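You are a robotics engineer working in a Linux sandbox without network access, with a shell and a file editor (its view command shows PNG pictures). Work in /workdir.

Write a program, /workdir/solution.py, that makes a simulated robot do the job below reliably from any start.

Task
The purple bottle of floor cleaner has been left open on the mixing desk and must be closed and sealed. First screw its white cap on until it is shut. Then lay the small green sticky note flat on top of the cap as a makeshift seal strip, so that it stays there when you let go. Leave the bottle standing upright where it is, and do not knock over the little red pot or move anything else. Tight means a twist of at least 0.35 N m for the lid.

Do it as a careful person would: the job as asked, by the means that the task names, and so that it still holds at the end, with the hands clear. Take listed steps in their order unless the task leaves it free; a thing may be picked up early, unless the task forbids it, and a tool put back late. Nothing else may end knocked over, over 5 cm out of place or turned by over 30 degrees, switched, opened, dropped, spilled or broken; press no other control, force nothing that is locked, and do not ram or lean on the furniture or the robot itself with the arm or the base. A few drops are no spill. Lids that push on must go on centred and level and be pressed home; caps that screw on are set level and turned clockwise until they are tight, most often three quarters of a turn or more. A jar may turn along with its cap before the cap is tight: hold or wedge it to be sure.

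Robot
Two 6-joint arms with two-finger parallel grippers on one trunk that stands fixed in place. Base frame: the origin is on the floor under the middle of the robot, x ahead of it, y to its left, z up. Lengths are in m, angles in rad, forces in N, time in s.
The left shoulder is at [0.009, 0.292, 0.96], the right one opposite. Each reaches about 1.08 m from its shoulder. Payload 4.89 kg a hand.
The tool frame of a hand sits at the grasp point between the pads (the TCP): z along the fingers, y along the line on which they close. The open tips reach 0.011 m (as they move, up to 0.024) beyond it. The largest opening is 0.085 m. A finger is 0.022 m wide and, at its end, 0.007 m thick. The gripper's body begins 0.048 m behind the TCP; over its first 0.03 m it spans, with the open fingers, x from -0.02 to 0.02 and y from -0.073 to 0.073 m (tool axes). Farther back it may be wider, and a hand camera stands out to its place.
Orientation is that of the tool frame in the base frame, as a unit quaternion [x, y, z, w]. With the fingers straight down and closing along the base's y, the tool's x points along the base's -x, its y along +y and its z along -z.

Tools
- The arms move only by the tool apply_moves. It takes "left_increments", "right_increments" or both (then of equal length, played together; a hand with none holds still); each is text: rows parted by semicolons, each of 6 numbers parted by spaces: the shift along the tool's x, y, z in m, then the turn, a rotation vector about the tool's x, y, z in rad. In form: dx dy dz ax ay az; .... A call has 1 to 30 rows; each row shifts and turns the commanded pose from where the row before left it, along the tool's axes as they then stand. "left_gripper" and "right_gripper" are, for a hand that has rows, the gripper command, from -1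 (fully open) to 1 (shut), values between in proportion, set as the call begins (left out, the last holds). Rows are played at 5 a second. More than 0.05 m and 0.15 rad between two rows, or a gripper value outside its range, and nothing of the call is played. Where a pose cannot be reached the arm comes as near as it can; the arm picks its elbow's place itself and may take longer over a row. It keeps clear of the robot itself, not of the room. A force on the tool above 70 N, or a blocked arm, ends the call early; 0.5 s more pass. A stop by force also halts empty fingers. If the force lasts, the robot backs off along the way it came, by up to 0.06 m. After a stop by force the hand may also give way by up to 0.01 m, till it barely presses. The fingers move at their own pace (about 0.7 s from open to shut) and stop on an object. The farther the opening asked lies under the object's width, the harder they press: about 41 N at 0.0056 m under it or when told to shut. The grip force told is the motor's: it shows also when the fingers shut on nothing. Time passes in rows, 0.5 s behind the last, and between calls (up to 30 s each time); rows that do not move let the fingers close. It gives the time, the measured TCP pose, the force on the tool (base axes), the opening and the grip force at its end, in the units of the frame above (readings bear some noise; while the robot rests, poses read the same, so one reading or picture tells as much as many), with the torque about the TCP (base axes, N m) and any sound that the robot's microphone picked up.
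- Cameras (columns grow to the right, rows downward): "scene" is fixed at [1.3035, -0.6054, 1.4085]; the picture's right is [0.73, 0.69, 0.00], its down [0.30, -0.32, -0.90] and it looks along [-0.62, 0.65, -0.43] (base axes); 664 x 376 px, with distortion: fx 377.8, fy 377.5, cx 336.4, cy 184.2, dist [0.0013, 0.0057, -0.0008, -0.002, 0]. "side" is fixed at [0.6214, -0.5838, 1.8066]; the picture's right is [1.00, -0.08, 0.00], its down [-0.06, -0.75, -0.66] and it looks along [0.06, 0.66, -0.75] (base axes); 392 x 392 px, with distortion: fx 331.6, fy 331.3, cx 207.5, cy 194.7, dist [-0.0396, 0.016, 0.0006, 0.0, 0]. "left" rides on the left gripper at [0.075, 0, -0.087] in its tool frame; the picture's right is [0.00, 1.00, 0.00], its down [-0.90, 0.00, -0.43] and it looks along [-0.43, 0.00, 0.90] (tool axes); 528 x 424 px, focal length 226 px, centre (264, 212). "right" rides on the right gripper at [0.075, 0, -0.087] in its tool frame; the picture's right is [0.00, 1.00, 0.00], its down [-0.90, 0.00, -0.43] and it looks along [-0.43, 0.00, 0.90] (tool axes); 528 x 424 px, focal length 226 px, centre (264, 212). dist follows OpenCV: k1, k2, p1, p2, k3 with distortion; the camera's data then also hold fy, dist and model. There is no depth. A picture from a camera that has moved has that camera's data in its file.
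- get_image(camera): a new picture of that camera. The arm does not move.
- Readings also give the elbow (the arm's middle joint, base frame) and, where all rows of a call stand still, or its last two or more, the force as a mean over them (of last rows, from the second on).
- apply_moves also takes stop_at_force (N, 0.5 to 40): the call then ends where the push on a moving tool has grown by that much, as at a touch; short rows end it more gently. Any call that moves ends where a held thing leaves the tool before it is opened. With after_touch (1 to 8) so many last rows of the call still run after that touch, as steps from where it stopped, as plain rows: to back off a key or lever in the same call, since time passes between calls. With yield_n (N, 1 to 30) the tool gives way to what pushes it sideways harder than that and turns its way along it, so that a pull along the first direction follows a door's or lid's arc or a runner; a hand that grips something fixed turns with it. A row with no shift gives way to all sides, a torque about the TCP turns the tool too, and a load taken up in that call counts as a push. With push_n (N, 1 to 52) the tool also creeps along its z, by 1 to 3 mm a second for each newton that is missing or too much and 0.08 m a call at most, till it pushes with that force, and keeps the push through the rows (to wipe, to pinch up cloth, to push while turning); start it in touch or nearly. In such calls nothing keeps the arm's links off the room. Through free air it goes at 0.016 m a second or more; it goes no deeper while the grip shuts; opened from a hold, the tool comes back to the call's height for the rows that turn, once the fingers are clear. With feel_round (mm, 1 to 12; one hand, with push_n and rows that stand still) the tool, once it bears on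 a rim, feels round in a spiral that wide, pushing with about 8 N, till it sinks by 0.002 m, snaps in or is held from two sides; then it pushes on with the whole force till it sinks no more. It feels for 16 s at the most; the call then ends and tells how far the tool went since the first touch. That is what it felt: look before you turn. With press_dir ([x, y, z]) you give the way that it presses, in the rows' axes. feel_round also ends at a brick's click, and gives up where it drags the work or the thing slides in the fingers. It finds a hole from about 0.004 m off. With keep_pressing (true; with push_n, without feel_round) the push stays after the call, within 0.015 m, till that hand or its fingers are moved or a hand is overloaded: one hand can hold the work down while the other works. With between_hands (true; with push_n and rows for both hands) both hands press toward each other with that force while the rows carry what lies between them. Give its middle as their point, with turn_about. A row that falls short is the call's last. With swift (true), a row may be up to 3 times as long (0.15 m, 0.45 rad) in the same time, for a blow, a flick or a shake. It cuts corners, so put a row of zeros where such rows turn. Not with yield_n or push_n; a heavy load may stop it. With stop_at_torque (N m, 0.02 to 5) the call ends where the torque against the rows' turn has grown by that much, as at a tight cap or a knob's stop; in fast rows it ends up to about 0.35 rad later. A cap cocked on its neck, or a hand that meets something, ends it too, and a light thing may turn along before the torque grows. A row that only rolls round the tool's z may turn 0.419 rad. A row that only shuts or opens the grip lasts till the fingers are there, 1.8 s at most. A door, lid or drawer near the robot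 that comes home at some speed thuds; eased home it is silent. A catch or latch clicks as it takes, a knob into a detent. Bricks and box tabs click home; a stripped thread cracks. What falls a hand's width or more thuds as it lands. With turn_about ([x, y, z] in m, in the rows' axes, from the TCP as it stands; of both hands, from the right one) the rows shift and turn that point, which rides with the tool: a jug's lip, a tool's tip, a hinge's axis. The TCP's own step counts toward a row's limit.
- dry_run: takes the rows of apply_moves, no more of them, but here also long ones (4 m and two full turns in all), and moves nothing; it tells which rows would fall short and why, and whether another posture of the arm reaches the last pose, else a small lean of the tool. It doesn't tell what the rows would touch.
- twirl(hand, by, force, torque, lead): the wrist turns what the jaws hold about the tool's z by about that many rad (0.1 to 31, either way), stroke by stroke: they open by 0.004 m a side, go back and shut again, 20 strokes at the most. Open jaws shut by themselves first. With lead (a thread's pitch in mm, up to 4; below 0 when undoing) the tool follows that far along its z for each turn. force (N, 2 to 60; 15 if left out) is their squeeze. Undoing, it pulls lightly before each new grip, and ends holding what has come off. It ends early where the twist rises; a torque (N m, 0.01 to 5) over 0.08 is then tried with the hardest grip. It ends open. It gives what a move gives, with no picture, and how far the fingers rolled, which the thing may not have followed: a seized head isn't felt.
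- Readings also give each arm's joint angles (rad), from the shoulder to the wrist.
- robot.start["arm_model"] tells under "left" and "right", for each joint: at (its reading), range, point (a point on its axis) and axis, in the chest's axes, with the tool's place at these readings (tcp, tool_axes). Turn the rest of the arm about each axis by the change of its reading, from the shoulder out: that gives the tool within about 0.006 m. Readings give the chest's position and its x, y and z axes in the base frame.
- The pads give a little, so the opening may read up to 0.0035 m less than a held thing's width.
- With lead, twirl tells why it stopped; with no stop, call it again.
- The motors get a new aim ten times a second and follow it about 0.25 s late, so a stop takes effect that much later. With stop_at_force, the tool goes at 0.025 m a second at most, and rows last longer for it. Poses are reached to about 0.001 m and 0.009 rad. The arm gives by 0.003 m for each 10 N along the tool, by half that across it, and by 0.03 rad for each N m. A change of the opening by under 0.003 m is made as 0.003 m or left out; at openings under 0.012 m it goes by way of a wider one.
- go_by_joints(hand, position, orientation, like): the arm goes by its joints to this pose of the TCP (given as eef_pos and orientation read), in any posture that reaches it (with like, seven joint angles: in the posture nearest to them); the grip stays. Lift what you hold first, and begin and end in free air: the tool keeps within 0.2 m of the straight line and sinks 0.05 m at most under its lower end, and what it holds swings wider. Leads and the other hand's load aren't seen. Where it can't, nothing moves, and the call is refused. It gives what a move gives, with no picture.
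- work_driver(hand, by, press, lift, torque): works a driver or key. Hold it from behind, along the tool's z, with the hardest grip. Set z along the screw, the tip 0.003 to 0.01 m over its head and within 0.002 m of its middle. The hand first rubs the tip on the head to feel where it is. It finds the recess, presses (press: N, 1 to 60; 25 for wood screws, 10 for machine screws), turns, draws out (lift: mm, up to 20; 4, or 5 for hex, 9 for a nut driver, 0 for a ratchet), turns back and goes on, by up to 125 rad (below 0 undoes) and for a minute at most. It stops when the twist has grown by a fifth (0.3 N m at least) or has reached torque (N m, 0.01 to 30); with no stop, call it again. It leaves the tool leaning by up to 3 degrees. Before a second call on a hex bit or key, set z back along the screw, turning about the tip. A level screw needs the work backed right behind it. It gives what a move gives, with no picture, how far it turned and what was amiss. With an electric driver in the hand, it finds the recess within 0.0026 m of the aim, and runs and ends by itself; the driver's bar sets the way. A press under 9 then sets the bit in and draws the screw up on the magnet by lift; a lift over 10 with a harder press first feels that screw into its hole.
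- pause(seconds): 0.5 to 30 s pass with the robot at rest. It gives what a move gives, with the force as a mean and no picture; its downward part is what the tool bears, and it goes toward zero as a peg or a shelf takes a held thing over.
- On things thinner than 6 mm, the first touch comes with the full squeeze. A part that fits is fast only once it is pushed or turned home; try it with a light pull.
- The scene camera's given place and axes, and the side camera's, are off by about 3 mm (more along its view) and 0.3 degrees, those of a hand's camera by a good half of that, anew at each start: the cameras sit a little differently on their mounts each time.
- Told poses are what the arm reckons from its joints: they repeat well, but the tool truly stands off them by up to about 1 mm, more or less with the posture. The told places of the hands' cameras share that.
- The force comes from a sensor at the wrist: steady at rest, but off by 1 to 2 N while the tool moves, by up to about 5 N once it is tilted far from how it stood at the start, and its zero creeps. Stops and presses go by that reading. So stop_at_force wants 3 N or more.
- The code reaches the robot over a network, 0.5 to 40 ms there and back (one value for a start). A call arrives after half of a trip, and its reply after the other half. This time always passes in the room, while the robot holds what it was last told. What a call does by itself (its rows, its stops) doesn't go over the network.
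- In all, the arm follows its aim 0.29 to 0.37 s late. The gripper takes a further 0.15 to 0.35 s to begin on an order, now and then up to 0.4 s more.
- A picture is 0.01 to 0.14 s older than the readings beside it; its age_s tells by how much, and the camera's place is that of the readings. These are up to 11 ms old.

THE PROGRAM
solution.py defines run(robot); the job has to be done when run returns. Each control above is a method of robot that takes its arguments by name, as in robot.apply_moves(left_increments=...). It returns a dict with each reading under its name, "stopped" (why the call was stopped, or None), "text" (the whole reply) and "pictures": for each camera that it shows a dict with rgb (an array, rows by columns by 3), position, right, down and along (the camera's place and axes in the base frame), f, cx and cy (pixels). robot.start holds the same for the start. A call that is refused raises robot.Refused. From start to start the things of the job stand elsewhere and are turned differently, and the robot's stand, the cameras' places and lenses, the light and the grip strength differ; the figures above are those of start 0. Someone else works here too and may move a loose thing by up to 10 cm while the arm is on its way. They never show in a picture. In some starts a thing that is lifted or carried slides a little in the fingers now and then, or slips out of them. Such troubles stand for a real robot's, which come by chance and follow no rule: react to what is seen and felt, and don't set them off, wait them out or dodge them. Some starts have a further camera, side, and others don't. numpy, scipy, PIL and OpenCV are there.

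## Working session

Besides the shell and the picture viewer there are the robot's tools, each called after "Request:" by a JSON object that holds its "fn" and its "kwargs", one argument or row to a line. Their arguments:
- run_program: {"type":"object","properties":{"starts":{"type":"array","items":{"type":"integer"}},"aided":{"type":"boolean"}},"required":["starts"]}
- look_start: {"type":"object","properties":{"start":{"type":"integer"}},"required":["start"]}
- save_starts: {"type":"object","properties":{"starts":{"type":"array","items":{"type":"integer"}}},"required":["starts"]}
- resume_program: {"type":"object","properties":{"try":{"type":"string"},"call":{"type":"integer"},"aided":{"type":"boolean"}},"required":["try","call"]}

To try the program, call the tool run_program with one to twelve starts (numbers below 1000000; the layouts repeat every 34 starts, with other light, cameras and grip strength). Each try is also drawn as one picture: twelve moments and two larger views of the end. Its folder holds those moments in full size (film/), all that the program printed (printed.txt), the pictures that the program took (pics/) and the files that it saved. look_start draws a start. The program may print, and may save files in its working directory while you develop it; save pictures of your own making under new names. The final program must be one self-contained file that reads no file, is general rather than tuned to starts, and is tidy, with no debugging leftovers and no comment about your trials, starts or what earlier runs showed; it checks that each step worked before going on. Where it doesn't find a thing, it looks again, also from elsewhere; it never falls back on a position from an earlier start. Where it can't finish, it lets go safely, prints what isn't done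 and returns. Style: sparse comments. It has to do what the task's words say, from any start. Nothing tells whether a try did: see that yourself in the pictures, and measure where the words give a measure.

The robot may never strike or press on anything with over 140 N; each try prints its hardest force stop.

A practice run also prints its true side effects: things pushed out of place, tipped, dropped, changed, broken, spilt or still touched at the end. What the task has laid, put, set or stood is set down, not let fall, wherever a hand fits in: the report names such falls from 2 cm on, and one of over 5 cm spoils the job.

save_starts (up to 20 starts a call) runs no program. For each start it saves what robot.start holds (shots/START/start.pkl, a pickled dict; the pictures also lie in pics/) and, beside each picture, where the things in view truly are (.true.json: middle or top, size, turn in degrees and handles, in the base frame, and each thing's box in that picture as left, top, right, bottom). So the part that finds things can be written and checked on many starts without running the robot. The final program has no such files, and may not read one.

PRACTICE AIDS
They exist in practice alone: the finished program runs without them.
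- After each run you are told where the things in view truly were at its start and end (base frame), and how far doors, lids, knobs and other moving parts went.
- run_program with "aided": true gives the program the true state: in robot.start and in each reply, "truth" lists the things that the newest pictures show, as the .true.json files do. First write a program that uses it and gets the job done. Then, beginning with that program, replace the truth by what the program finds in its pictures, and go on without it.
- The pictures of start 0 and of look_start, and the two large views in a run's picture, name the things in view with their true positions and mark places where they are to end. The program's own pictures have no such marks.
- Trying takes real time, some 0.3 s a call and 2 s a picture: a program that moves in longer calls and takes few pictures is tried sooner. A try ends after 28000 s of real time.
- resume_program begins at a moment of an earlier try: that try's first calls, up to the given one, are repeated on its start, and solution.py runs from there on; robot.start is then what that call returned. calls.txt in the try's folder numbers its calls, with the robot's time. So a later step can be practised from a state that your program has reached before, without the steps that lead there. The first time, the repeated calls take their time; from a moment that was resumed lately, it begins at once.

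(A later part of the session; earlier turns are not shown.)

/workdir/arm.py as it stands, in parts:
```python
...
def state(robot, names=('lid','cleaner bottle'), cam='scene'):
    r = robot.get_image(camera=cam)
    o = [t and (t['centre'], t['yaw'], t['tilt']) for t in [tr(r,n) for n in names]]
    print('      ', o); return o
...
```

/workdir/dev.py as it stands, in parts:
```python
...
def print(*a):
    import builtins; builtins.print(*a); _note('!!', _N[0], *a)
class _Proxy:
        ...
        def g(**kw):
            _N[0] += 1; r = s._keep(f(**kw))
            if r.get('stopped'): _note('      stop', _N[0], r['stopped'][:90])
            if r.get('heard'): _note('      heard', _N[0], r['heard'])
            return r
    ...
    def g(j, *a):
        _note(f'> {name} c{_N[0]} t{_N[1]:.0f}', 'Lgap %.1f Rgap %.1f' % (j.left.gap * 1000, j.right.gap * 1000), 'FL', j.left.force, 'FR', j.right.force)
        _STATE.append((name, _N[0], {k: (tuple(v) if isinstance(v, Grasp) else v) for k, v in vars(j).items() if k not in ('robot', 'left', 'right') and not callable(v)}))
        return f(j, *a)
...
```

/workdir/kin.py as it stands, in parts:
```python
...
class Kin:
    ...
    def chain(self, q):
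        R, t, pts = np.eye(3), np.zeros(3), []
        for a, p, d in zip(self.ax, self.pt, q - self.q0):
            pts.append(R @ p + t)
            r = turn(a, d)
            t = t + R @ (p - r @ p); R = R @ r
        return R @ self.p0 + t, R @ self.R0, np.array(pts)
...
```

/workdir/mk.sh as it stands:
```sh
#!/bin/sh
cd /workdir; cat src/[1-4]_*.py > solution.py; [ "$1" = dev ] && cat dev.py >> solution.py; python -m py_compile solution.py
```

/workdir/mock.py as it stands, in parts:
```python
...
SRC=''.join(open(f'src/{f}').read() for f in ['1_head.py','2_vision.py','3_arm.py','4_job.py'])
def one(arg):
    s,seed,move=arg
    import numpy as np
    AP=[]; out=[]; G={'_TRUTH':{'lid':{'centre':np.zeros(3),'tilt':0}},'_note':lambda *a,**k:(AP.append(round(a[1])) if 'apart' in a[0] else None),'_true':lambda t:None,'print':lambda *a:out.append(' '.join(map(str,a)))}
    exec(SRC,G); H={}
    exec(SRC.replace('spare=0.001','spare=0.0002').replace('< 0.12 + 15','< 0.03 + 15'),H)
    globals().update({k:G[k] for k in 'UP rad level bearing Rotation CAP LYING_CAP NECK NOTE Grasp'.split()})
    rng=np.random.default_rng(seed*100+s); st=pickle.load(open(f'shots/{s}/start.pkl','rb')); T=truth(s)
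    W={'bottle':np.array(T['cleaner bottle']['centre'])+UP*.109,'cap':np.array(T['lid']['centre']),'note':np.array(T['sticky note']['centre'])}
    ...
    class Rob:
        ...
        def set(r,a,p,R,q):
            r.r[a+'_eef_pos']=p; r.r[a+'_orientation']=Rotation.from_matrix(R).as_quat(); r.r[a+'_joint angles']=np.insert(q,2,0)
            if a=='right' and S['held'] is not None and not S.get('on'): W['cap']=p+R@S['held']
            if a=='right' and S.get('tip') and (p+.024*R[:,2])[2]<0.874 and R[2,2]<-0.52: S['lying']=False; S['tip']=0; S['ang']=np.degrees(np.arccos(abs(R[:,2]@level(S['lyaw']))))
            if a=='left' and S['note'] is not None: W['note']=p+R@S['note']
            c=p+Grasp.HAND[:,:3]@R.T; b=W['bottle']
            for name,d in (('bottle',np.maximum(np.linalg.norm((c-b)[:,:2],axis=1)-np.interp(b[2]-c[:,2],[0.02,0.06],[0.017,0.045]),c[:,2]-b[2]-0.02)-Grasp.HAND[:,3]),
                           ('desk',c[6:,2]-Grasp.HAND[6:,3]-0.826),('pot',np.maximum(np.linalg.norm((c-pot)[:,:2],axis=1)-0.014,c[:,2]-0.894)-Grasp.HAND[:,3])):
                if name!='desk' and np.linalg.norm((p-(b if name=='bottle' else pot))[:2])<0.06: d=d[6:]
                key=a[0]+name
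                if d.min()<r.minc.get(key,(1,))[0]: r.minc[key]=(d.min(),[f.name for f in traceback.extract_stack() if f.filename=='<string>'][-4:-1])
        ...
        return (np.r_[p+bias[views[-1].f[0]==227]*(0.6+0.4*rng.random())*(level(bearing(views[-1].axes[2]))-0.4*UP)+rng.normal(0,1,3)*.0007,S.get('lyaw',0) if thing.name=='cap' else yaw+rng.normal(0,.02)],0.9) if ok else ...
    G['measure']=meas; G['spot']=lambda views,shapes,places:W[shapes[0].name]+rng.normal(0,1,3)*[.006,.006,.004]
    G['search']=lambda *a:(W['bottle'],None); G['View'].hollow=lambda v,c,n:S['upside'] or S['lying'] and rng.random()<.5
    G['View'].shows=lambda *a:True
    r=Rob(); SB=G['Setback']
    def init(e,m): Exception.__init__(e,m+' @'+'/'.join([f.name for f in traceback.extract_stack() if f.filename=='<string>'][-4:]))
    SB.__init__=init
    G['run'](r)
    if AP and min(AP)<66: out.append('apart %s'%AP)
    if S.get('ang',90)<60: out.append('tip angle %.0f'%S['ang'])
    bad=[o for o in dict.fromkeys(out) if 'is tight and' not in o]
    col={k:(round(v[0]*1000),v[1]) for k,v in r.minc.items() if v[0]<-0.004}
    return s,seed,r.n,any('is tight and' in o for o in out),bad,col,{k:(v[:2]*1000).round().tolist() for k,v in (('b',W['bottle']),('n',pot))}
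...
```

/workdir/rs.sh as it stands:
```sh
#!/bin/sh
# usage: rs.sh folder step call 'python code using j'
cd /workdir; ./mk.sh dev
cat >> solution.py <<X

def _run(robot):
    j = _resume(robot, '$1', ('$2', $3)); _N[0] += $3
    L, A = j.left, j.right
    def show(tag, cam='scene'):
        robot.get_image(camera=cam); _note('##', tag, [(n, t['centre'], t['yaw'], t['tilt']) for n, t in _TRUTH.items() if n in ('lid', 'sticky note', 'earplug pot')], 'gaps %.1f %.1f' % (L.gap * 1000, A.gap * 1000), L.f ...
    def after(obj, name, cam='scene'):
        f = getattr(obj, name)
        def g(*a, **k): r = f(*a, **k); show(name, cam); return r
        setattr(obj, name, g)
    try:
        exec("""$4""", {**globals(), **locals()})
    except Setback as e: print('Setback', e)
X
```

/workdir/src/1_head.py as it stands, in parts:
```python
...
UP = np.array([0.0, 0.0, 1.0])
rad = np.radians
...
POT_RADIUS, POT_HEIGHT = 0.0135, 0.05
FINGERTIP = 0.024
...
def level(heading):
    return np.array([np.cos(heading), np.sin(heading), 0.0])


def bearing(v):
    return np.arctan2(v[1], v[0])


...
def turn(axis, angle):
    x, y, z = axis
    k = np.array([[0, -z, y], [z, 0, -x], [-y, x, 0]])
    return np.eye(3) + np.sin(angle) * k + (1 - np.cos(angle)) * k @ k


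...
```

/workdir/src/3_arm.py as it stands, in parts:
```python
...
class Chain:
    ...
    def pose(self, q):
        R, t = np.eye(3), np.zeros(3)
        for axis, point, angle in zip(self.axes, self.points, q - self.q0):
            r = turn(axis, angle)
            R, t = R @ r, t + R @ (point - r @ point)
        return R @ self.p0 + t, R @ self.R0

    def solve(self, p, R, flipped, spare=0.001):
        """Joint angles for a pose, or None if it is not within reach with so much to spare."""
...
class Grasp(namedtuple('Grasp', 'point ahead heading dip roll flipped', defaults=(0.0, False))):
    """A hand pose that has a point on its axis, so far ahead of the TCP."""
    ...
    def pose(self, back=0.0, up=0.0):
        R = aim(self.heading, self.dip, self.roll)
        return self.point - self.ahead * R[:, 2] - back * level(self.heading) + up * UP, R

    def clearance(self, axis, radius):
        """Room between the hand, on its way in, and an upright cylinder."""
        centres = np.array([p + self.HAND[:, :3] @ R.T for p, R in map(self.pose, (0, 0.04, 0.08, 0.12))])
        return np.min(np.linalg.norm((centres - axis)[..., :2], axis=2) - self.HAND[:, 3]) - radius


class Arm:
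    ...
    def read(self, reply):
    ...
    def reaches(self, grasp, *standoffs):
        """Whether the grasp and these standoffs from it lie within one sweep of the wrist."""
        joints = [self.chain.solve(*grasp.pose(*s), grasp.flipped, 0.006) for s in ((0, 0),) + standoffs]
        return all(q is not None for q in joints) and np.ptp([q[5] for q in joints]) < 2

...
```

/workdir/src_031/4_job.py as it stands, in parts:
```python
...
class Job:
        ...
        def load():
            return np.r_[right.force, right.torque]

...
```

```bash
cd /workdir && cat tab.py | head -20; python tab.py 2>&1 | head -40 | cut -c1-160; python - <<'E'
import json,glob
f=sorted(glob.glob('/workdir/shots/6/**/*.true.json',recursive=True))
for x in f:
    d=json.load(open(x)); d=d if isinstance(d,list) else d.get('things',d)
    for t in d:
        if isinstance(t,dict) and t['name'] in('earplug pot','sticky note','cleaner bottle'): print({k:v for k,v in t.items()})
    break
E
```

```text
import json,glob,pickle,numpy as np
for s in range(34):
    d=pickle.load(open(f'shots/{s}/start.pkl','rb'))
    th={};seen={}
    for f in sorted(glob.glob(f'shots/{s}/pics/*.true.json')):
        for t in json.load(open(f))['things']:
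            th[t['name']]=t; seen.setdefault(t['name'],[]).append(f.split('_')[-1][:2])
    print(s,len(d['pictures']), 'cam',d['pictures']['scene']['position'], end=' ')
    for n in ['cleaner bottle','lid','sticky note']:
        t=th.get(n)
        if t: print('|',t['centre'],t['yaw'],''.join(x[:2] for x in seen[n]),end=' ')
    print([ (n if 'size' in t else t) for n,t in th.items() if n not in ['cleaner bottle','lid','sticky note']])
0 4 cam [ 1.3035 -0.6054  1.4085] | [0.987, 0.063, 0.968] 92.0 leriscsi | [1.032, -0.141, 0.853] -45.0 leriscsi | [0.806, 0.113, 0.894] -45.0 leriscsi []
1 4 cam [0.9917 0.7694 1.2509] | [0.871, 0.058, 0.968] 61.0 leriscsi | [0.926, -0.106, 0.853] -45.0 leriscsi | [0.7, 0.148, 0.894] -45.0 leriscsi ['computer key
2 4 cam [ 0.5678 -0.8755  1.3562] | [1.015, 0.039, 0.968] 40.0 leriscsi | [1.032, -0.141, 0.853] -45.0 leriscsi | [0.806, 0.113, 0.894] -45.0 leriscsi []
3 4 cam [1.1267 0.6399 1.3408] | [0.804, 0.019, 0.968] -143.0 leriscsi | [0.962, -0.141, 0.853] -45.0 leriscsi | [0.735, 0.113, 0.894] -45.0 leriscsi []
4 4 cam [ 0.8511 -0.8227  1.3379] | [0.805, 0.083, 0.968] -6.0 leriscsi | [0.926, -0.106, 0.853] -45.0 leriscsi | [0.7, 0.148, 0.894] -45.0 leriscsi []
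5 4 cam [ 0.8339 -0.8869  1.3219] | [0.897, -0.051, 0.968] -115.0 leriscsi | [0.962, -0.141, 0.853] -45.0 leriscsi | [0.735, 0.113, 0.894] -45.0 leriscsi []
6 4 cam [1.1292 0.6266 1.3189] | [0.689, 0.031, 0.968] 127.0 leriscsi | [0.962, -0.141, 0.853] -45.0 leriscsi | [0.735, 0.113, 0.894] -45.0 leriscsi []
7 4 cam [ 0.9631 -0.7955  1.4136] | [0.895, 0.163, 0.968] -146.0 leriscsi | [1.032, -0.141, 0.853] -45.0 leriscsi | [0.806, 0.113, 0.894] -45.0 leriscsi ['compu
8 4 cam [1.0931 0.6825 1.2466] | [0.88, -0.034, 0.968] 32.0 leriscsi | [0.962, -0.141, 0.853] -45.0 leriscsi | [0.735, 0.113, 0.894] -45.0 leriscsi ['computer k
9 4 cam [0.8273 0.8007 1.2809] | [0.794, 0.025, 0.968] 70.0 leriscsi | [0.962, -0.141, 0.853] -45.0 leriscsi | [0.735, 0.113, 0.894] -45.0 leriscsi []
10 4 cam [1.0732 0.6892 1.3475] | [0.847, 0.003, 0.968] -58.0 leriscsi | [0.962, -0.141, 0.853] -45.0 leriscsi | [0.735, 0.113, 0.894] -45.0 leriscsi []
11 4 cam [1.233  0.4618 1.4288] | [0.721, 0.015, 0.968] -71.0 leriscsi | [0.926, -0.106, 0.853] -45.0 leriscsi | [0.7, 0.149, 0.894] -45.0 leriscsi ['computer k
12 4 cam [ 0.1358 -0.787   1.2309] | [0.858, -0.054, 0.968] -68.0 leriscsi | [0.962, -0.141, 0.853] -45.0 leriscsi | [0.735, 0.113, 0.894] -45.0 leriscsi ['comp
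13 4 cam [1.1721 0.5879 1.4089] | [0.795, 0.026, 0.968] 52.0 leriscsi | [0.962, -0.141, 0.853] -45.0 leriscsi | [0.735, 0.113, 0.894] -45.0 leriscsi ['computer 
14 4 cam [0.0649 0.5959 1.4089] | [0.81, 0.151, 0.968] -56.0 leriscsi | [0.962, -0.141, 0.853] -45.0 leriscsi | [0.735, 0.113, 0.894] -45.0 leriscsi []
15 4 cam [1.1824 0.6639 1.3014] | [0.96, -0.057, 0.968] -142.0 leriscsi | [1.032, -0.141, 0.853] -45.0 leriscsi | [0.806, 0.113, 0.894] -45.0 leriscsi []
16 4 cam [0.1477 0.6352 1.4201] | [0.946, 0.102, 0.968] 22.0 leriscsi | [0.997, -0.106, 0.853] -45.0 leriscsi | [0.771, 0.149, 0.894] -45.0 leriscsi []
17 4 cam [ 0.866  -0.9067  1.2575] | [0.839, 0.11, 0.968] -34.0 leriscsi | [0.997, -0.176, 0.853] -45.0 leriscsi | [0.771, 0.078, 0.894] -45.0 leriscsi ['comput
18 4 cam [ 0.7822 -0.8826  1.4671] | [0.91, 0.067, 0.968] 156.0 leriscsi | [1.032, -0.141, 0.853] -45.0 leriscsi | [0.806, 0.113, 0.894] -45.0 leriscsi []
19 4 cam [ 1.4065 -0.5566  1.2723] | [0.858, -0.086, 0.968] -123.0 leriscsi | [0.997, -0.176, 0.853] -45.0 leriscsi | [0.771, 0.078, 0.894] -45.0 leriscsi []
20 4 cam [0.8017 0.7731 1.4024] | [0.8, 0.139, 0.968] 135.0 leriscsi | [0.926, -0.106, 0.853] -45.0 leriscsi | [0.7, 0.148, 0.894] -45.0 leriscsi ['computer key
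21 4 cam [1.0611 0.7571 1.3676] | [0.892, 0.128, 0.968] 99.0 leriscsi | [0.997, -0.106, 0.853] -45.0 leriscsi | [0.771, 0.149, 0.894] -45.0 leriscsi ['computer 
22 4 cam [1.2474 0.5605 1.2536] | [0.805, -0.046, 0.968] 155.0 leriscsi | [0.962, -0.141, 0.853] -45.0 leriscsi | [0.735, 0.113, 0.894] -45.0 leriscsi []
23 4 cam [1.2807 0.4895 1.3768] | [0.91, -0.017, 0.968] -110.0 leriscsi | [0.962, -0.141, 0.853] -45.0 leriscsi | [0.735, 0.113, 0.894] -45.0 leriscsi []
24 4 cam [ 0.813 -0.894  1.285] | [0.898, 0.075, 0.968] -10.0 leriscsi | [0.997, -0.176, 0.853] -45.0 leriscsi | [0.771, 0.078, 0.894] -45.0 leriscsi []
25 4 cam [ 1.1969 -0.6859  1.4078] | [0.893, 0.042, 0.968] -84.0 leriscsi | [0.997, -0.177, 0.853] -45.0 leriscsi | [0.771, 0.078, 0.894] -45.0 leriscsi []
26 4 cam [ 1.4372 -0.4728  1.3362] | [0.806, -0.072, 0.968] 47.0 leriscsi | [0.997, -0.176, 0.853] -45.0 leriscsi | [0.771, 0.078, 0.894] -45.0 leriscsi ['compu
27 4 cam [ 0.707  -1.2046  1.3443] | [0.472, -0.484, 0.968] -168.0 leriscsi | [0.53, -0.73, 0.853] -90.0 leriscsi | [0.55, -0.39, 0.894] -90.0 leriscsi ['comput
28 4 cam [ 0.7881 -0.9461  1.4451] | [0.832, -0.004, 0.968] -45.0 leriscsi | [0.997, -0.177, 0.853] -45.0 leriscsi | [0.771, 0.078, 0.894] -45.0 leriscsi []
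29 4 cam [0.998  0.7387 1.3966] | [0.856, 0.006, 0.968] 93.0 leriscsi | [0.997, -0.106, 0.853] -45.0 leriscsi | [0.771, 0.149, 0.894] -45.0 leriscsi []
30 4 cam [0.8142 0.7547 1.2987] | [0.889, -0.109, 0.968] 22.0 leriscsi | [0.997, -0.176, 0.853] -45.0 leriscsi | [0.771, 0.078, 0.894] -45.0 leriscsi ['computer
31 4 cam [1.4568 0.0317 1.3375] | [0.923, 0.063, 0.968] -149.0 leriscsi | [0.926, -0.106, 0.853] -45.0 leriscsi | [0.7, 0.148, 0.894] -45.0 leriscsi ['computer 
32 4 cam [-0.0096 -0.7005  1.3246] | [0.807, -0.005, 0.968] -5.0 leriscsi | [0.962, -0.141, 0.853] -45.0 leriscsi | [0.735, 0.113, 0.894] -45.0 leriscsi []
33 4 cam [1.243  0.5325 1.4184] | [0.918, 0.075, 0.968] -124.0 leriscsi | [0.926, -0.106, 0.853] -45.0 leriscsi | [0.7, 0.148, 0.894] -45.0 leriscsi []
{'name': 'cleaner bottle', 'centre': [0.689, 0.031, 0.968], 'size': [0.1, 0.062, 0.248], 'yaw': 127.0, 'tilt': 0, 'foot_top_z': [0.844, 1.092], 'box': [199, 254, 247, 356]}
{'name': 'sticky note', 'centre': [0.735, 0.113, 0.894], 'size': [0.046, 0.03, 0.0], 'yaw': -45.0, 'tilt': 0, 'foot_top_z': [0.894, 0.894], 'box': [251, 284, 271, 300]}
```

```bash
cd /workdir && cat > x2.py <<'E'
import pickle
exec(''.join(open(f'src/{f}').read() for f in ['1_head.py','2_vision.py','3_arm.py']))
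class Rb: start=pickle.load(open('shots/6/start.pkl','rb'))
A=Arm(Rb,'right'); L=Arm(Rb,'left')
n=np.array([.735,.113,.894]); b=np.array([.689,.031,1.077])
print('tool',A.chain.tool,'drop',A.chain.drop,'offset',A.chain.offset,np.linalg.norm(A.chain.upper),np.linalg.norm(A.chain.fore),A.chain.points[1])
point=n-UP*(POT_HEIGHT-0.0135)
for fl in (False,True):
  for roll in (0,np.pi):
    for dip in (24,35,45,55):
        print(fl,roll>0,dip,' '.join(f"{h}{'R' if A.reaches(g,(0.05,0.02)) else 'r' if A.reaches(g) else '-'}{g.clearance(b,0.05)*1000:.0f}" for h in (-60,-45,-30,-15,0,90,100,110,120,130,140,150,165,180) for g in [Grasp(point+0.006*level(rad(h)),0.022,rad(h),rad(dip),roll,fl)]))
E
python x2.py; cat e8.py | cut -c1-220
```

```text
tool 0.2420715811890017 drop -0.10000605562788782 offset 0.13398155074525805 0.4249680722791384 0.39204142698237576 [ 0.03431376 -0.28418628  0.9598    ]
False False 24 -60-16 -45R11 -30R7 -15R-5 0R-26 90R-61 100R-58 110R-44 120R-28 130--13 140--3 150-6 165-11 180-15
False False 35 -60-15 -45R11 -30R5 -15R-10 0R-31 90R-53 100R-56 110R-46 120R-33 130r-19 140--5 150-3 165-10 180-14
False False 45 -60r14 -45R10 -30R2 -15R-16 0R-35 90R-56 100R-49 110R-46 120R-36 130R-24 140--12 150-1 165-10 180-14
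False False 55 -60r13 -45R9 -30R-6 -15R-22 0R-36 90R-67 100R-54 110R-41 120R-37 130R-29 140r-18 150--7 165-8 180-13
False True 24 -60-16 -45R11 -30R7 -15R-5 0R-26 90R-61 100R-58 110R-44 120R-28 130--13 140--3 150-6 165-11 180-15
False True 35 -60-15 -45R11 -30R5 -15R-10 0R-31 90R-53 100R-56 110R-46 120R-33 130r-19 140--5 150-3 165-10 180-14
False True 45 -60r14 -45R10 -30R2 -15R-16 0R-35 90R-56 100R-49 110R-46 120R-36 130R-24 140--12 150-1 165-10 180-14
False True 55 -60r13 -45R9 -30R-6 -15R-22 0R-36 90R-67 100R-54 110R-41 120R-37 130R-29 140r-18 150--7 165-8 180-13
True False 24 -60-16 -45-11 -30-7 -15R-5 0R-26 90--61 100--58 110--44 120--28 130--13 140--3 150-6 165-11 180-15
True False 35 -60-15 -45-11 -30-5 -15--10 0R-31 90--53 100--56 110--46 120--33 130--19 140--5 150-3 165-10 180-14
True False 45 -60-14 -45-10 -30-2 -15--16 0R-35 90--56 100--49 110--46 120--36 130--24 140--12 150-1 165-10 180-14
True False 55 -60-13 -45-9 -30--6 -15--22 0--36 90--67 100--54 110--41 120--37 130--29 140--18 150--7 165-8 180-13
True True 24 -60-16 -45-11 -30-7 -15R-5 0R-26 90--61 100--58 110--44 120--28 130--13 140--3 150-6 165-11 180-15
True True 35 -60-15 -45-11 -30-5 -15--10 0R-31 90--53 100--56 110--46 120--33 130--19 140--5 150-3 165-10 180-14
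True True 45 -60-14 -45-10 -30-2 -15--16 0R-35 90--56 100--49 110--46 120--36 130--24 140--12 150-1 165-10 180-14
True True 55 -60-13 -45-9 -30--6 -15--22 0--36 90--67 100--54 110--41 120--37 130--29 140--18 150--7 165-8 180-13
def run(robot):
    A = Arm(robot, 'right'); L = Arm(robot, 'left')
    bot = np.array(tr(robot.start, 'cleaner bottle')['centre'])
    rim = bot + UP * 0.109
    hl = np.arctan2(*(rim - L.kin.pt[0])[1::-1]) - D(8)
    R = aim(hl, D(17), np.pi); z = R[:, 2]
    p = rim - UP * 0.036 - 0.004 * z
    L.travel(p - 0.15 * z + UP * 0.12, R)
    L.line(p - 0.08 * z + UP * 0.02, R)
    L.line(p - 0.05 * z); L.line(p, step=0.01, stop_at_force=5); L.rest(); F0 = L.F
    def sh(tag):
        t = tr(robot.get_image(camera='scene'), 'cleaner bottle')
        print(tag, L.last['time_s'], 'd', ((L.p - p) * 1000).round(1), 'F', (L.F - F0).round(1), 'gap', L.gap, L.last['left_gripper_force'], t['centre'][:2], t['yaw'], t['tilt'])
    print('theta', (np.degrees(hl) - tr(robot.start, 'cleaner bottle')['yaw'] + 90) % 180 - 90)
    L.jaws(0); sh('shut')
    L.jaws(L.gap); sh('set')
    L.rest(10, push_n=20, press_dir=[float(v) for v in -L.cR[2]], keep_pressing=True); sh('press')
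    for k in range(4):
        for i in range(5): A.rest(25)
        L.read(A.last); sh('wait')
```

```bash
cd /workdir && ./rs.sh 040_start74 flick_note 157 '
def plan(pose):
    j.note, heading = pose, j.pinch_heading(pose) + rad(35)
    return Grasp(pose[:3] - 0.0175 * level(heading), FINGERTIP, heading, rad(20), -np.pi / 2, True)
n0 = np.array([.735,.113,.894])
def st(tag):
    robot.get_image(camera="left"); u = level(j.pinch.heading); M = np.array([u, cross(UP, u), UP])
    print(tag, [((M @ (np.array(t["centre"]) - n0) * 1000).round().astype(int).tolist(), t["yaw"], t["tilt"]) for t in [_TRUTH.get(k) for k in ("sticky note", "earplug pot")] if t], (M @ (L.force - F0)).round(1), L.gap)
F0 = L.force
ahead = j.pinch_note(plan); st("shut")
L.shift(UP * 0.004 - 0.012 * ahead, step=0.007, rest=2); st("tug")
for k in range(3):
    L.shift(UP * 0.008, rest=2); st("lift")
'
```

```text
(no output)
```

Request:
{"fn": "resume_program", "kwargs": {
  "try": "040_start74",
  "call": 157,
  "aided": true
}}

```text
start 74: the program ran to its end; ended at 257 s after 17 calls; force stops 0; side effects: kick note is still touched; picture: runs/041_start74/film.png
truly, at the start (base frame, m): cleaner bottle middle [0.689, 0.031, 0.968], turned 127.0 degrees; sticky note middle [0.735, 0.113, 0.894], turned -45.0 degrees; lid middle [0.962, -0.141, 0.853], turned -45.0 degrees
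truly, at the end (base frame, m): cleaner bottle middle [0.685, 0.031, 0.968], turned 131.0 degrees; sticky note middle [0.721, 0.117, 0.911], turned -51.0 degrees; lid middle [0.685, 0.031, 1.084], turned 52.0 degrees; earplug pot middle [0.717, 0.113, 0.881], turned -46.0 degrees; desk mat middle [0.633, 0.261, 0.842], turned -45.0 degrees; computer keyboard middle [0.572, 0.293, 0.851], turned -45.0 degrees; reverb fader middle [0.834, 0.318, 0.956], slid to 0.025 (shut 0.0, open 0.085); controller rewind button middle [0.886, 0.275, 0.956], slid to -0.0 (shut 0.0, open 0.003); controller stop button middle [0.905, 0.255, 0.956], slid to -0.0 (shut 0.0, open 0.003); master fader middle [0.863, 0.308, 0.965], slid to 0.042 (shut 0.0, open 0.085); backing fader middle [0.82, 0.343, 0.961], slid to 0.0352 (shut 0.0, open 0.085); controller play button middle [0.925, 0.235, 0.956], slid to -0.0 (shut 0.0, open 0.003); standing desk middle [0.728, 0.358, 0.798], slid to -0.0 (shut 0.0, open 0.3); vocal fader middle [0.805, 0.367, 0.965], slid to 0.042 (shut 0.0, open 0.085); controller record button middle [0.945, 0.215, 0.956], slid to -0.0 (shut 0.0, open 0.003); pad fader middle [0.783, 0.384, 0.962], slid to 0.0378 (shut 0.0, open 0.085)
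truly, parts that move: reverb fader slides from 0 (shut) to 85 (open) mm: 25.5 at the start, 25 to 25.5 on the way, 25 at the end; backing fader slides from 0 (shut) to 85 (open) mm: 35.7 at the start, 35.2 to 35.7 on the way, 35.2 at the end; pad fader slides from 0 (shut) to 85 (open) mm: 38.2 at the start, 37.8 to 38.2 on the way, 37.8 at the end; keys fader slides from 0 (shut) to 85 (open) mm: 32.3 at the start, 31.8 to 32.3 on the way, 31.8 at the end; vocal fader slides from 0 (shut) to 85 (open) mm: 42.5 at the start, 42 to 42.5 on the way, 42 at the end; guitar fader slides from 0 (shut) to 85 (open) mm: 34 at the start, 33.5 to 34 on the way, 33.5 at the end; master fader slides from 0 (shut) to 85 (open) mm: 42.5 at the start, 42 to 42.5 on the way, 42 at the end; bass fader slides from 0 (shut) to 85 (open) mm: 42.5 at the start, 42 to 42.5 on the way, 42 at the end
shut [([1, 1, 2], -43.0, 5), ([0, 0, -25], -44.0, 1)] [-0.3 -1.1  2.5] 0.0012
tug [([-12, 2, 4], -41.0, 17), ([-9, -4, -23], -42.0, 14)] [ 0.5 -0.3  2.2] 0.0009
lift [([-12, 1, 7], -45.0, 19), ([-6, -9, -24], -42.0, 5)] [-0.2 -1.4 -0.6] 0.0003
lift [([-14, 2, 9], -52.0, 41), ([-18, -3, -22], -46.0, 19)] [ 0.  -1.4 -1.1] 0.0003
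lift [([-14, 2, 17], -51.0, 40), ([-18, -3, -13], -46.0, 19)] [ 0.  -1.7 -0.9] 0.0003
```

```bash
cd /workdir && ./rs.sh 040_start163 lay_note 190 '
f = robot._r.apply_moves
class W:
    def __init__(s, r): s.r = r
    def __getattr__(s, k):
        g = getattr(s.r, k)
        if k != "apply_moves": return g
        def h(**kw):
            r = g(**kw); print([k[:5] for k in kw if "incr" in k], "L", np.round(r["left_eef_pos"], 3).tolist(), np.round(r["left_joint angles"], 2).tolist(), "R", np.round(r["right_eef_pos"], 3).tolist(), np.round(r["right_joint angles"], 2).tolist(), [(k, str(v)[:260]) for k, v in r.items() if "reach" in k]); return r
        return h
L.robot = A.robot = W(L.robot)
j.lay_note()
'
```

```text
(no output)
```

Request:
{"fn": "resume_program", "kwargs": {
  "try": "040_start163",
  "call": 190,
  "aided": true
}}

```text
start 163: the program ran to its end; ended at 321 s after 15 calls; force stops 0; side effects: kick note is still touched; picture: runs/042_start163/film.png
truly, at the start (base frame, m): cleaner bottle middle [0.472, -0.484, 0.968], turned -168.0 degrees; sticky note middle [0.55, -0.39, 0.894], turned -90.0 degrees; lid middle [0.53, -0.73, 0.853], turned -90.0 degrees; computer mouse middle [0.57, 0.12, 0.861], turned -90.0 degrees; computer keyboard middle [0.562, -0.147, 0.851], turned -90.0 degrees
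truly, at the end (base frame, m): cleaner bottle middle [0.471, -0.484, 0.968], turned -169.0 degrees; sticky note middle [0.47, -0.481, 1.112], turned -64.0 degrees; lid middle [0.471, -0.484, 1.084], turned 4.0 degrees; earplug pot middle [0.55, -0.39, 0.869], turned -91.0 degrees; controller play button middle [0.77, -0.438, 0.956], slid to -0.0 (shut 0.0, open 0.003); controller record button middle [0.77, -0.466, 0.956], slid to -0.0 (shut 0.0, open 0.003); controller stop button middle [0.77, -0.41, 0.956], slid to -0.0 (shut 0.0, open 0.003); controller rewind button middle [0.77, -0.382, 0.956], slid to -0.0 (shut 0.0, open 0.003); reverb fader middle [0.764, -0.315, 0.956], slid to 0.0252 (shut 0.0, open 0.085); master fader middle [0.779, -0.342, 0.965], slid to 0.0422 (shut 0.0, open 0.085); desk mat middle [0.582, -0.213, 0.842], turned -90.0 degrees; jog wheel middle [0.815, -0.435, 0.986], turned to 0.0 degrees (shut 0.0, open 270.0); backing fader middle [0.773, -0.287, 0.961], slid to 0.0354 (shut 0.0, open 0.085); vocal fader middle [0.779, -0.26, 0.965], slid to 0.0422 (shut 0.0, open 0.085); computer keyboard middle [0.562, -0.147, 0.851], turned -90.0 degrees; pad fader middle [0.775, -0.232, 0.962], slid to 0.0379 (shut 0.0, open 0.085)
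truly, parts that move: reverb fader slides from 0 (shut) to 85 (open) mm: 25.5 at the start, 25.2 to 25.5 on the way, 25.2 at the end; backing fader slides from 0 (shut) to 85 (open) mm: 35.7 at the start, 35.4 to 35.7 on the way, 35.4 at the end; master fader slides from 0 (shut) to 85 (open) mm: 42.5 at the start, 42.2 to 42.5 on the way, 42.2 at the end; controller rewind button slides from 0 (shut) to 3 (open) mm: -0 at the start, -0 to -0 on the way, -0 at the end; vocal fader slides from 0 (shut) to 85 (open) mm: 42.5 at the start, 42.2 to 42.5 on the way, 42.2 at the end; controller stop button slides from 0 (shut) to 3 (open) mm: -0 at the start, -0 to -0 on the way, -0 at the end; pad fader slides from 0 (shut) to 85 (open) mm: 38.2 at the start, 37.9 to 38.2 on the way, 37.9 at the end; keys fader slides from 0 (shut) to 85 (open) mm: 32.3 at the start, 32 to 32.3 on the way, 32 at the end
['right'] L [0.553, -0.331, 0.945] [0.61, 1.19, 0.0, 0.39, -0.65, -0.62, 1.0] R [0.351, -0.486, 1.113] [-0.94, -0.69, 0.0, 2.12, 1.46, 1.31, -0.68] []
['right'] L [0.553, -0.331, 0.945] [0.61, 1.19, 0.0, 0.39, -0.65, -0.62, 1.0] R [0.37, -0.513, 1.228] [-1.75, -0.81, 0.0, 1.97, 0.51, 0.69, 0.78] []
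['right'] L [0.553, -0.331, 0.945] [0.61, 1.19, 0.0, 0.39, -0.65, -0.62, 1.0] R [0.37, -0.513, 1.229] [-1.76, -0.82, 0.0, 1.97, 0.49, 0.68, 0.78] []
['right'] L [0.553, -0.331, 0.945] [0.61, 1.19, 0.0, 0.39, -0.65, -0.62, 1.0] R [0.369, -0.514, 1.137] [-1.76, -0.9, 0.0, 2.23, 0.67, 0.68, 0.78] []
['right'] L [0.553, -0.331, 0.945] [0.61, 1.19, 0.0, 0.39, -0.65, -0.62, 1.0] R [0.412, -0.5, 1.16] [-1.46, -0.88, 0.0, 2.25, 1.1, 0.55, 1.25] []
['left_'] L [0.523, -0.251, 1.155] [0.54, 0.9, 0.0, 0.44, -0.98, -0.56, 0.92] R [0.412, -0.5, 1.16] [-1.46, -0.88, 0.0, 2.25, 1.09, 0.55, 1.25] []
['left_'] L [0.453, -0.41, 1.137] [0.9, 0.81, 0.0, 0.67, -0.35, -1.25, 1.46] R [0.412, -0.5, 1.16] [-1.46, -0.88, 0.0, 2.25, 1.09, 0.55, 1.25] []
['left_'] L [0.444, -0.42, 1.142] [0.93, 0.8, 0.0, 0.68, -0.31, -1.31, 1.51] R [0.412, -0.5, 1.16] [-1.46, -0.88, 0.0, 2.25, 1.1, 0.55, 1.25] []
['left_'] L [0.454, -0.445, 1.121] [0.94, 0.9, 0.0, 0.55, -0.34, -1.32, 1.51] R [0.412, -0.5, 1.16] [-1.46, -0.88, 0.0, 2.25, 1.09, 0.55, 1.25] [('left hand out of reach, approached as far as the arm can', 'row 1 (row 1: the arm would meet the other arm; short by 0.005 m and 0.0 rad)')]
['left_'] L [0.453, -0.445, 1.12] [0.94, 0.9, 0.0, 0.56, -0.33, -1.32, 1.51] R [0.412, -0.5, 1.16] [-1.46, -0.88, 0.0, 2.25, 1.09, 0.55, 1.25] [('left hand out of reach, approached as far as the arm can', 'row 2 (row 2: the arm would meet the other arm; short by 0.003 m and 0.0 rad)')]
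['right'] L [0.453, -0.445, 1.12] [0.94, 0.9, 0.0, 0.56, -0.33, -1.32, 1.51] R [0.412, -0.5, 1.16] [-1.46, -0.88, 0.0, 2.25, 1.09, 0.55, 1.25] [('right hand out of reach, approached as far as the arm can', 'row 1 (row 1: the arm would meet the other arm; short by 0.026 m and 0.0 rad)')]
Setback the right hand fell short of its place
```

```bash
cd /workdir && cat > x3.py <<'E'
import pickle
exec(''.join(open(f'src/{f}').read() for f in ['1_head.py','2_vision.py','3_arm.py']))
np.set_printoptions(precision=3,suppress=True,linewidth=200)
class Rb: start=pickle.load(open('runs/040_start163/state.pkl','rb'))['start']
A=Arm(Rb,'right'); L=Arm(Rb,'left')
def skel(c,q):
    R,t=np.eye(3),np.zeros(3); P=[]
    for axis,point,angle in zip(c.axes,c.points,np.delete(q,2)-c.q0):
        P.append(R@point+t); r=turn(axis,angle); R,t=R@r,t+R@(point-r@point)
    p,Rr=c.pose(np.delete(q,2)); return np.array(P+[p-0.1*Rr[:,2],p]),Rr
a,Ra=skel(L.chain,np.array([0.94,0.9,0.0,0.55,-0.34,-1.32,1.51])); b,Rb_=skel(A.chain,np.array([-1.46,-0.88,0.0,2.25,1.09,0.55,1.25]))
print(a,np.degrees(bearing(Ra[:,2]))); print(b,np.degrees(bearing(Rb_[:,2])))
t=np.linspace(0,1,30)[:,None]
for i in range(len(a)-1): print(i,np.array([np.min(np.linalg.norm((a[i]+t*(a[i+1]-a[i]))[:,None]-(b[k]+t*(b[k+1]-b[k]))[None],axis=2)) for k in range(len(b)-1)]))
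print(Rb.start['arm_model']['left'].keys())
E
python x3.py
```

```text
[[ 0.06   0.42   0.96 ]
 [-0.051  0.339  0.96 ]
 [ 0.251  0.147  1.224]
 [ 0.48  -0.167  1.271]
 [ 0.378 -0.242  1.271]
 [ 0.4   -0.316  1.153]
 [ 0.416 -0.354  1.144]
 [ 0.451 -0.445  1.122]] -68.56981080646487
[[ 0.06  -0.42   0.96 ]
 [ 0.197 -0.405  0.96 ]
 [ 0.031 -0.094  1.231]
 [ 0.073 -0.475  1.309]
 [ 0.2   -0.461  1.309]
 [ 0.293 -0.533  1.231]
 [ 0.328 -0.523  1.21 ]
 [ 0.411 -0.499  1.16 ]] 15.965948389971267
0 [0.767 0.517 0.517 0.894 0.908 0.974 0.974]
1 [0.614 0.323 0.323 0.617 0.617 0.675 0.669]
2 [0.483 0.32  0.32  0.408 0.404 0.392 0.357]
3 [0.395 0.317 0.328 0.285 0.284 0.292 0.282]
4 [0.294 0.275 0.328 0.28  0.255 0.227 0.184]
5 [0.29  0.275 0.366 0.292 0.234 0.202 0.147]
6 [0.29  0.282 0.382 0.293 0.211 0.17  0.077]
dict_keys(['at', 'range', 'point', 'axis', 'slides', 'tcp', 'tool_axes'])
```

View /workdir/runs/042_start163/film.png

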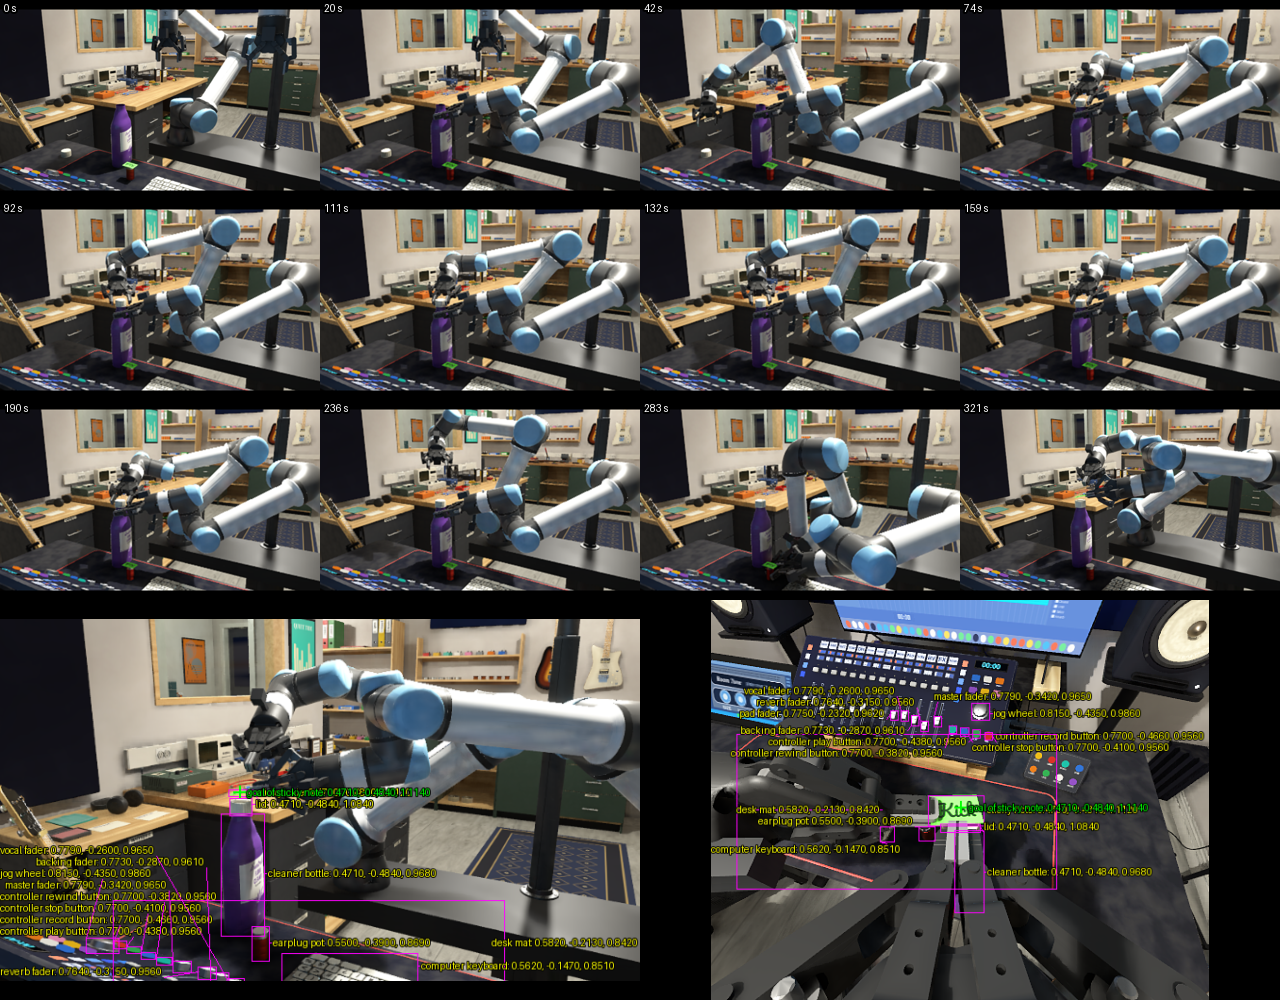

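```bash
cd /workdir && python - <<'E'
s=open('mock.py').read()
s=s.replace("""            c=p+Grasp.HAND[:,:3]@R.T; b=W['bottle']
""","""            def skel(a):
                c=r.ch[a]; R,t=np.eye(3),np.zeros(3); P=[]
                for i,(axis,point,angle) in enumerate(zip(c.axes,c.points,np.delete(r.r[a+'_joint angles'],2)-c.q0)):
                    if i==2: P.append(R@(c.points[1]+c.upper)+t)
                    if i==3: P.append(R@(c.points[2]+c.fore)+t)
                    if i: P.append(R@point+t)
                    m=G['turn'](axis,angle); R,t=R@m,t+R@(point-m@point)
                P=np.array(P[:-1]+[R@(c.p0-c.tool*c.R0[:,2])+t]); u=np.linspace(0,1,12)[:,None]
                return np.vstack([P[i]+u*(P[i+1]-P[i]) for i in range(len(P)-1)])
            D=np.linalg.norm(skel('left')[:,None]-skel('right')[None],axis=2); ij=np.unravel_index(D.argmin(),D.shape)
            if D.min()-ARMS<r.minc.get('arms',(1,))[0]: r.minc['arms']=(D.min()-ARMS,[int(ij[0]//12),int(ij[1]//12)]+[f.name for f in traceback.extract_stack() if f.filename=='<string>'][-4:-1])
            c=p+Grasp.HAND[:,:3]@R.T; b=W['bottle']
""").replace("def one(arg):","import os; ARMS=float(os.environ.get('ARMS',0.2))\ndef one(arg):")
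open('mock.py','w').write(s)
E
ARMS=0.25 python mock.py all 2
```

```text
27 0 OK [] {'arms': (-145, [5, 0, 'leave_note', 'rise', 'line'])} 
68 of 68 clean 66 calls 272
```

```bash
cd /workdir && python - <<'E'
s=open('mock.py').read()
s=s.replace("""            if D.min()-ARMS<r.minc""","""            if os.environ.get('TL'):
                nm='/'.join([f.name for f in traceback.extract_stack() if f.filename=='<string>' and f.name not in('run','retry','attempt','play','move_note')]); TL=S.setdefault('TL',{}); TL[nm]=min(TL.get(nm,(9,)),(round(D.min(),3),int(ij[0]//12),int(ij[1]//12),[round(np.degrees(bearing(r.pose(x)[1][:,2]))) for x in('left','right')]))
            if D.min()-ARMS<r.minc""").replace("    if AP and min(AP)<66","    for k,v in S.get('TL',{}).items():\n        if v[0]<0.24: builtins.print(s,seed,k,*v)\n    if AP and min(AP)<66")
open('mock.py','w').write(s)
E
TL=1 python mock.py 27 2; cat > x4.py <<'E'
import pickle
exec(''.join(open(f'src/{f}').read() for f in ['1_head.py','2_vision.py','3_arm.py']))
np.set_printoptions(precision=3,suppress=True,linewidth=200)
class Rb: start=pickle.load(open('runs/040_start163/state.pkl','rb'))['start']
A=Arm(Rb,'right'); L=Arm(Rb,'left')
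cap=np.array([.471,-.484,1.084])
def elbow(c,q):
    d=q-c.q0; return c.base+turn(c.axes[0],d[0])@(c.points[1]-c.base+turn(c.axes[1],d[1])@c.upper)
print('hold',np.degrees(bearing(cap-L.chain.base))-8)
for h in range(-25,61,10):
    for dip in (30,):
        g=Grasp(cap+UP*.022,FINGERTIP,rad(h),rad(dip)); qs=[A.chain.solve(*g.pose(*s),False,0.006) for s in((0,0),(0.045,0.045),(0.09,0.02))]
        l=Grasp(cap+UP*.021-0.0155*level(rad(h-85)),FINGERTIP,rad(h-85),rad(12),-np.pi/2,True); ql=L.chain.solve(*l.pose(),True,0.006)
        print(h,dip,[None if q is None else elbow(A.chain,q) for q in qs],None if ql is None else elbow(L.chain,ql))
E
python x4.py
```

```text
27 0 put_cap_on/sight_neck/close_in/travel 0.232 5 0 [-73, 44]
27 0 put_cap_on/sight_neck/close_in/travel/line 0.232 5 0 [-73, 44]
27 0 put_cap_on/sight_neck/close_in/look_from/line 0.232 5 0 [-73, 44]
27 0 put_cap_on/sight_neck/rise/line 0.232 5 0 [-73, 44]
27 0 put_cap_on/find_cap/close_in/travel 0.236 5 0 [-73, 44]
27 0 put_cap_on/travel 0.235 4 0 [-73, 44]
27 0 put_cap_on/travel/line 0.235 4 0 [-73, 44]
27 0 put_cap_on/seat_cap/line 0.235 4 0 [-73, 44]
27 0 put_cap_on/seat_cap/shift/line 0.237 4 0 [-73, 44]
27 0 put_cap_on/seat_cap/jaws/wait 0.237 4 0 [-73, 44]
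27 0 screw_cap/try_stroke/line 0.237 4 0 [-73, 44]
27 0 screw_cap/try_stroke/sweep 0.196 0 0 [-73, 15]
27 0 screw_cap/line 0.194 0 0 [-73, 15]
27 0 screw_cap/sweep 0.194 0 0 [-73, 15]
27 0 screw_cap/jaws/wait 0.195 0 0 [-73, 15]
27 0 screw_cap/clamp_bottle/jaws/wait 0.223 0 0 [-73, 24]
27 0 screw_cap/clamp_bottle/press/wait 0.223 0 0 [-73, 24]
27 0 leave_cap/jaws/wait 0.236 4 0 [-73, 40]
27 0 leave_cap/rise/line 0.227 5 0 [-73, 40]
27 0 release_bottle/shift/line 0.227 5 0 [-73, 40]
27 0 release_bottle/jaws/wait 0.227 5 0 [-73, 40]
27 0 release_bottle/rise/line 0.218 5 0 [-73, 40]
27 0 take_note/travel 0.222 5 0 [-73, 43]
27 0 lay_note/close_in/look_from/line 0.229 0 0 [-96, 16]
27 0 lay_note/rise/line 0.231 0 0 [-96, 16]
27 0 lay_note/travel 0.173 0 0 [-70, 16]
27 0 lay_note/travel/line 0.175 0 1 [-68, 16]
27 0 lay_note/line 0.145 0 0 [-68, 16]
27 0 lay_note/pin_note/line 0.148 0 0 [-68, 16]
27 0 lay_note/pin_note/shift/line 0.177 0 0 [-68, 16]
27 0 lay_note/pin_note/press/wait 0.18 0 0 [-68, 16]
27 0 lay_note/pin_note/rise/line 0.207 0 0 [-68, 16]
27 0 lay_note/look_from/line 0.183 5 0 [-68, 16]
27 0 leave_note/jaws/wait 0.183 5 0 [-68, 16]
27 0 leave_note/rise/line 0.105 5 0 [-68, 16]
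27 1 put_cap_on/sight_neck/close_in/travel 0.233 5 0 [-73, 44]
27 1 put_cap_on/sight_neck/close_in/travel/line 0.233 5 0 [-73, 44]
27 1 put_cap_on/sight_neck/close_in/look_from/line 0.232 5 0 [-73, 44]
27 1 put_cap_on/sight_neck/rise/line 0.233 5 0 [-73, 44]
27 1 put_cap_on/find_cap/close_in/travel 0.237 5 0 [-73, 44]
27 1 put_cap_on/travel 0.236 4 0 [-73, 44]
27 1 put_cap_on/travel/line 0.236 4 0 [-73, 44]
27 1 put_cap_on/seat_cap/line 0.237 4 0 [-73, 44]
27 1 put_cap_on/seat_cap/shift/line 0.238 4 0 [-73, 44]
27 1 put_cap_on/seat_cap/jaws/wait 0.238 4 0 [-73, 44]
27 1 screw_cap/try_stroke/line 0.238 4 0 [-73, 44]
27 1 screw_cap/try_stroke/sweep 0.191 0 0 [-73, 15]
27 1 screw_cap/line 0.191 0 0 [-73, 15]
27 1 screw_cap/sweep 0.191 0 0 [-73, 15]
27 1 screw_cap/jaws/wait 0.192 0 0 [-73, 15]
27 1 screw_cap/clamp_bottle/jaws/wait 0.219 0 0 [-73, 24]
27 1 screw_cap/clamp_bottle/press/wait 0.219 0 0 [-73, 24]
27 1 leave_cap/jaws/wait 0.237 4 0 [-73, 40]
27 1 leave_cap/rise/line 0.228 5 0 [-73, 40]
27 1 release_bottle/shift/line 0.227 5 0 [-73, 40]
27 1 release_bottle/jaws/wait 0.227 5 0 [-73, 40]
27 1 release_bottle/rise/line 0.22 5 0 [-73, 40]
27 1 take_note/travel 0.224 5 0 [-73, 43]
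27 1 lay_note/close_in/look_from/line 0.216 0 0 [-94, 16]
27 1 lay_note/rise/line 0.222 0 0 [-94, 16]
27 1 lay_note/travel 0.175 0 0 [-70, 16]
27 1 lay_note/travel/line 0.175 0 1 [-68, 16]
27 1 lay_note/line 0.145 0 0 [-68, 16]
27 1 lay_note/pin_note/line 0.147 0 0 [-68, 16]
27 1 lay_note/pin_note/shift/line 0.177 0 0 [-68, 16]
27 1 lay_note/pin_note/press/wait 0.18 0 0 [-68, 16]
27 1 lay_note/pin_note/rise/line 0.207 0 0 [-68, 16]
27 1 lay_note/look_from/line 0.184 5 0 [-68, 16]
27 1 leave_note/jaws/wait 0.184 5 0 [-68, 16]
27 1 leave_note/rise/line 0.106 5 0 [-68, 16]
27 0 OK [] {'arms': (-95, [5, 0, 'leave_note', 'rise', 'line'])} 
2 of 2 clean 0 calls 179
hold -73.55652274410329
-25 30 [None, None, None] None
-15 30 [array([-0.047, -0.106,  1.259]), None, None] None
-5 30 [array([ 0.013, -0.068,  1.231]), None, None] None
5 30 [array([ 0.058, -0.062,  1.228]), None, None] [0.185 0.061 1.196]
15 30 [array([ 0.083, -0.083,  1.252]), array([ 0.172, -0.079,  1.226]), None] [0.152 0.067 1.218]
25 30 [array([ 0.097, -0.121,  1.29 ]), array([ 0.157, -0.126,  1.282]), array([ 0.217, -0.154,  1.283])] [0.128 0.062 1.218]
35 30 [array([ 0.108, -0.167,  1.325]), array([ 0.149, -0.177,  1.324]), array([ 0.186, -0.202,  1.329])] [0.112 0.045 1.197]
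45 30 [array([ 0.119, -0.214,  1.352]), array([ 0.147, -0.228,  1.354]), array([ 0.172, -0.255,  1.36 ])] None
55 30 [array([ 0.132, -0.258,  1.37 ]), array([ 0.153, -0.275,  1.372]), array([ 0.172, -0.305,  1.377])] None
```

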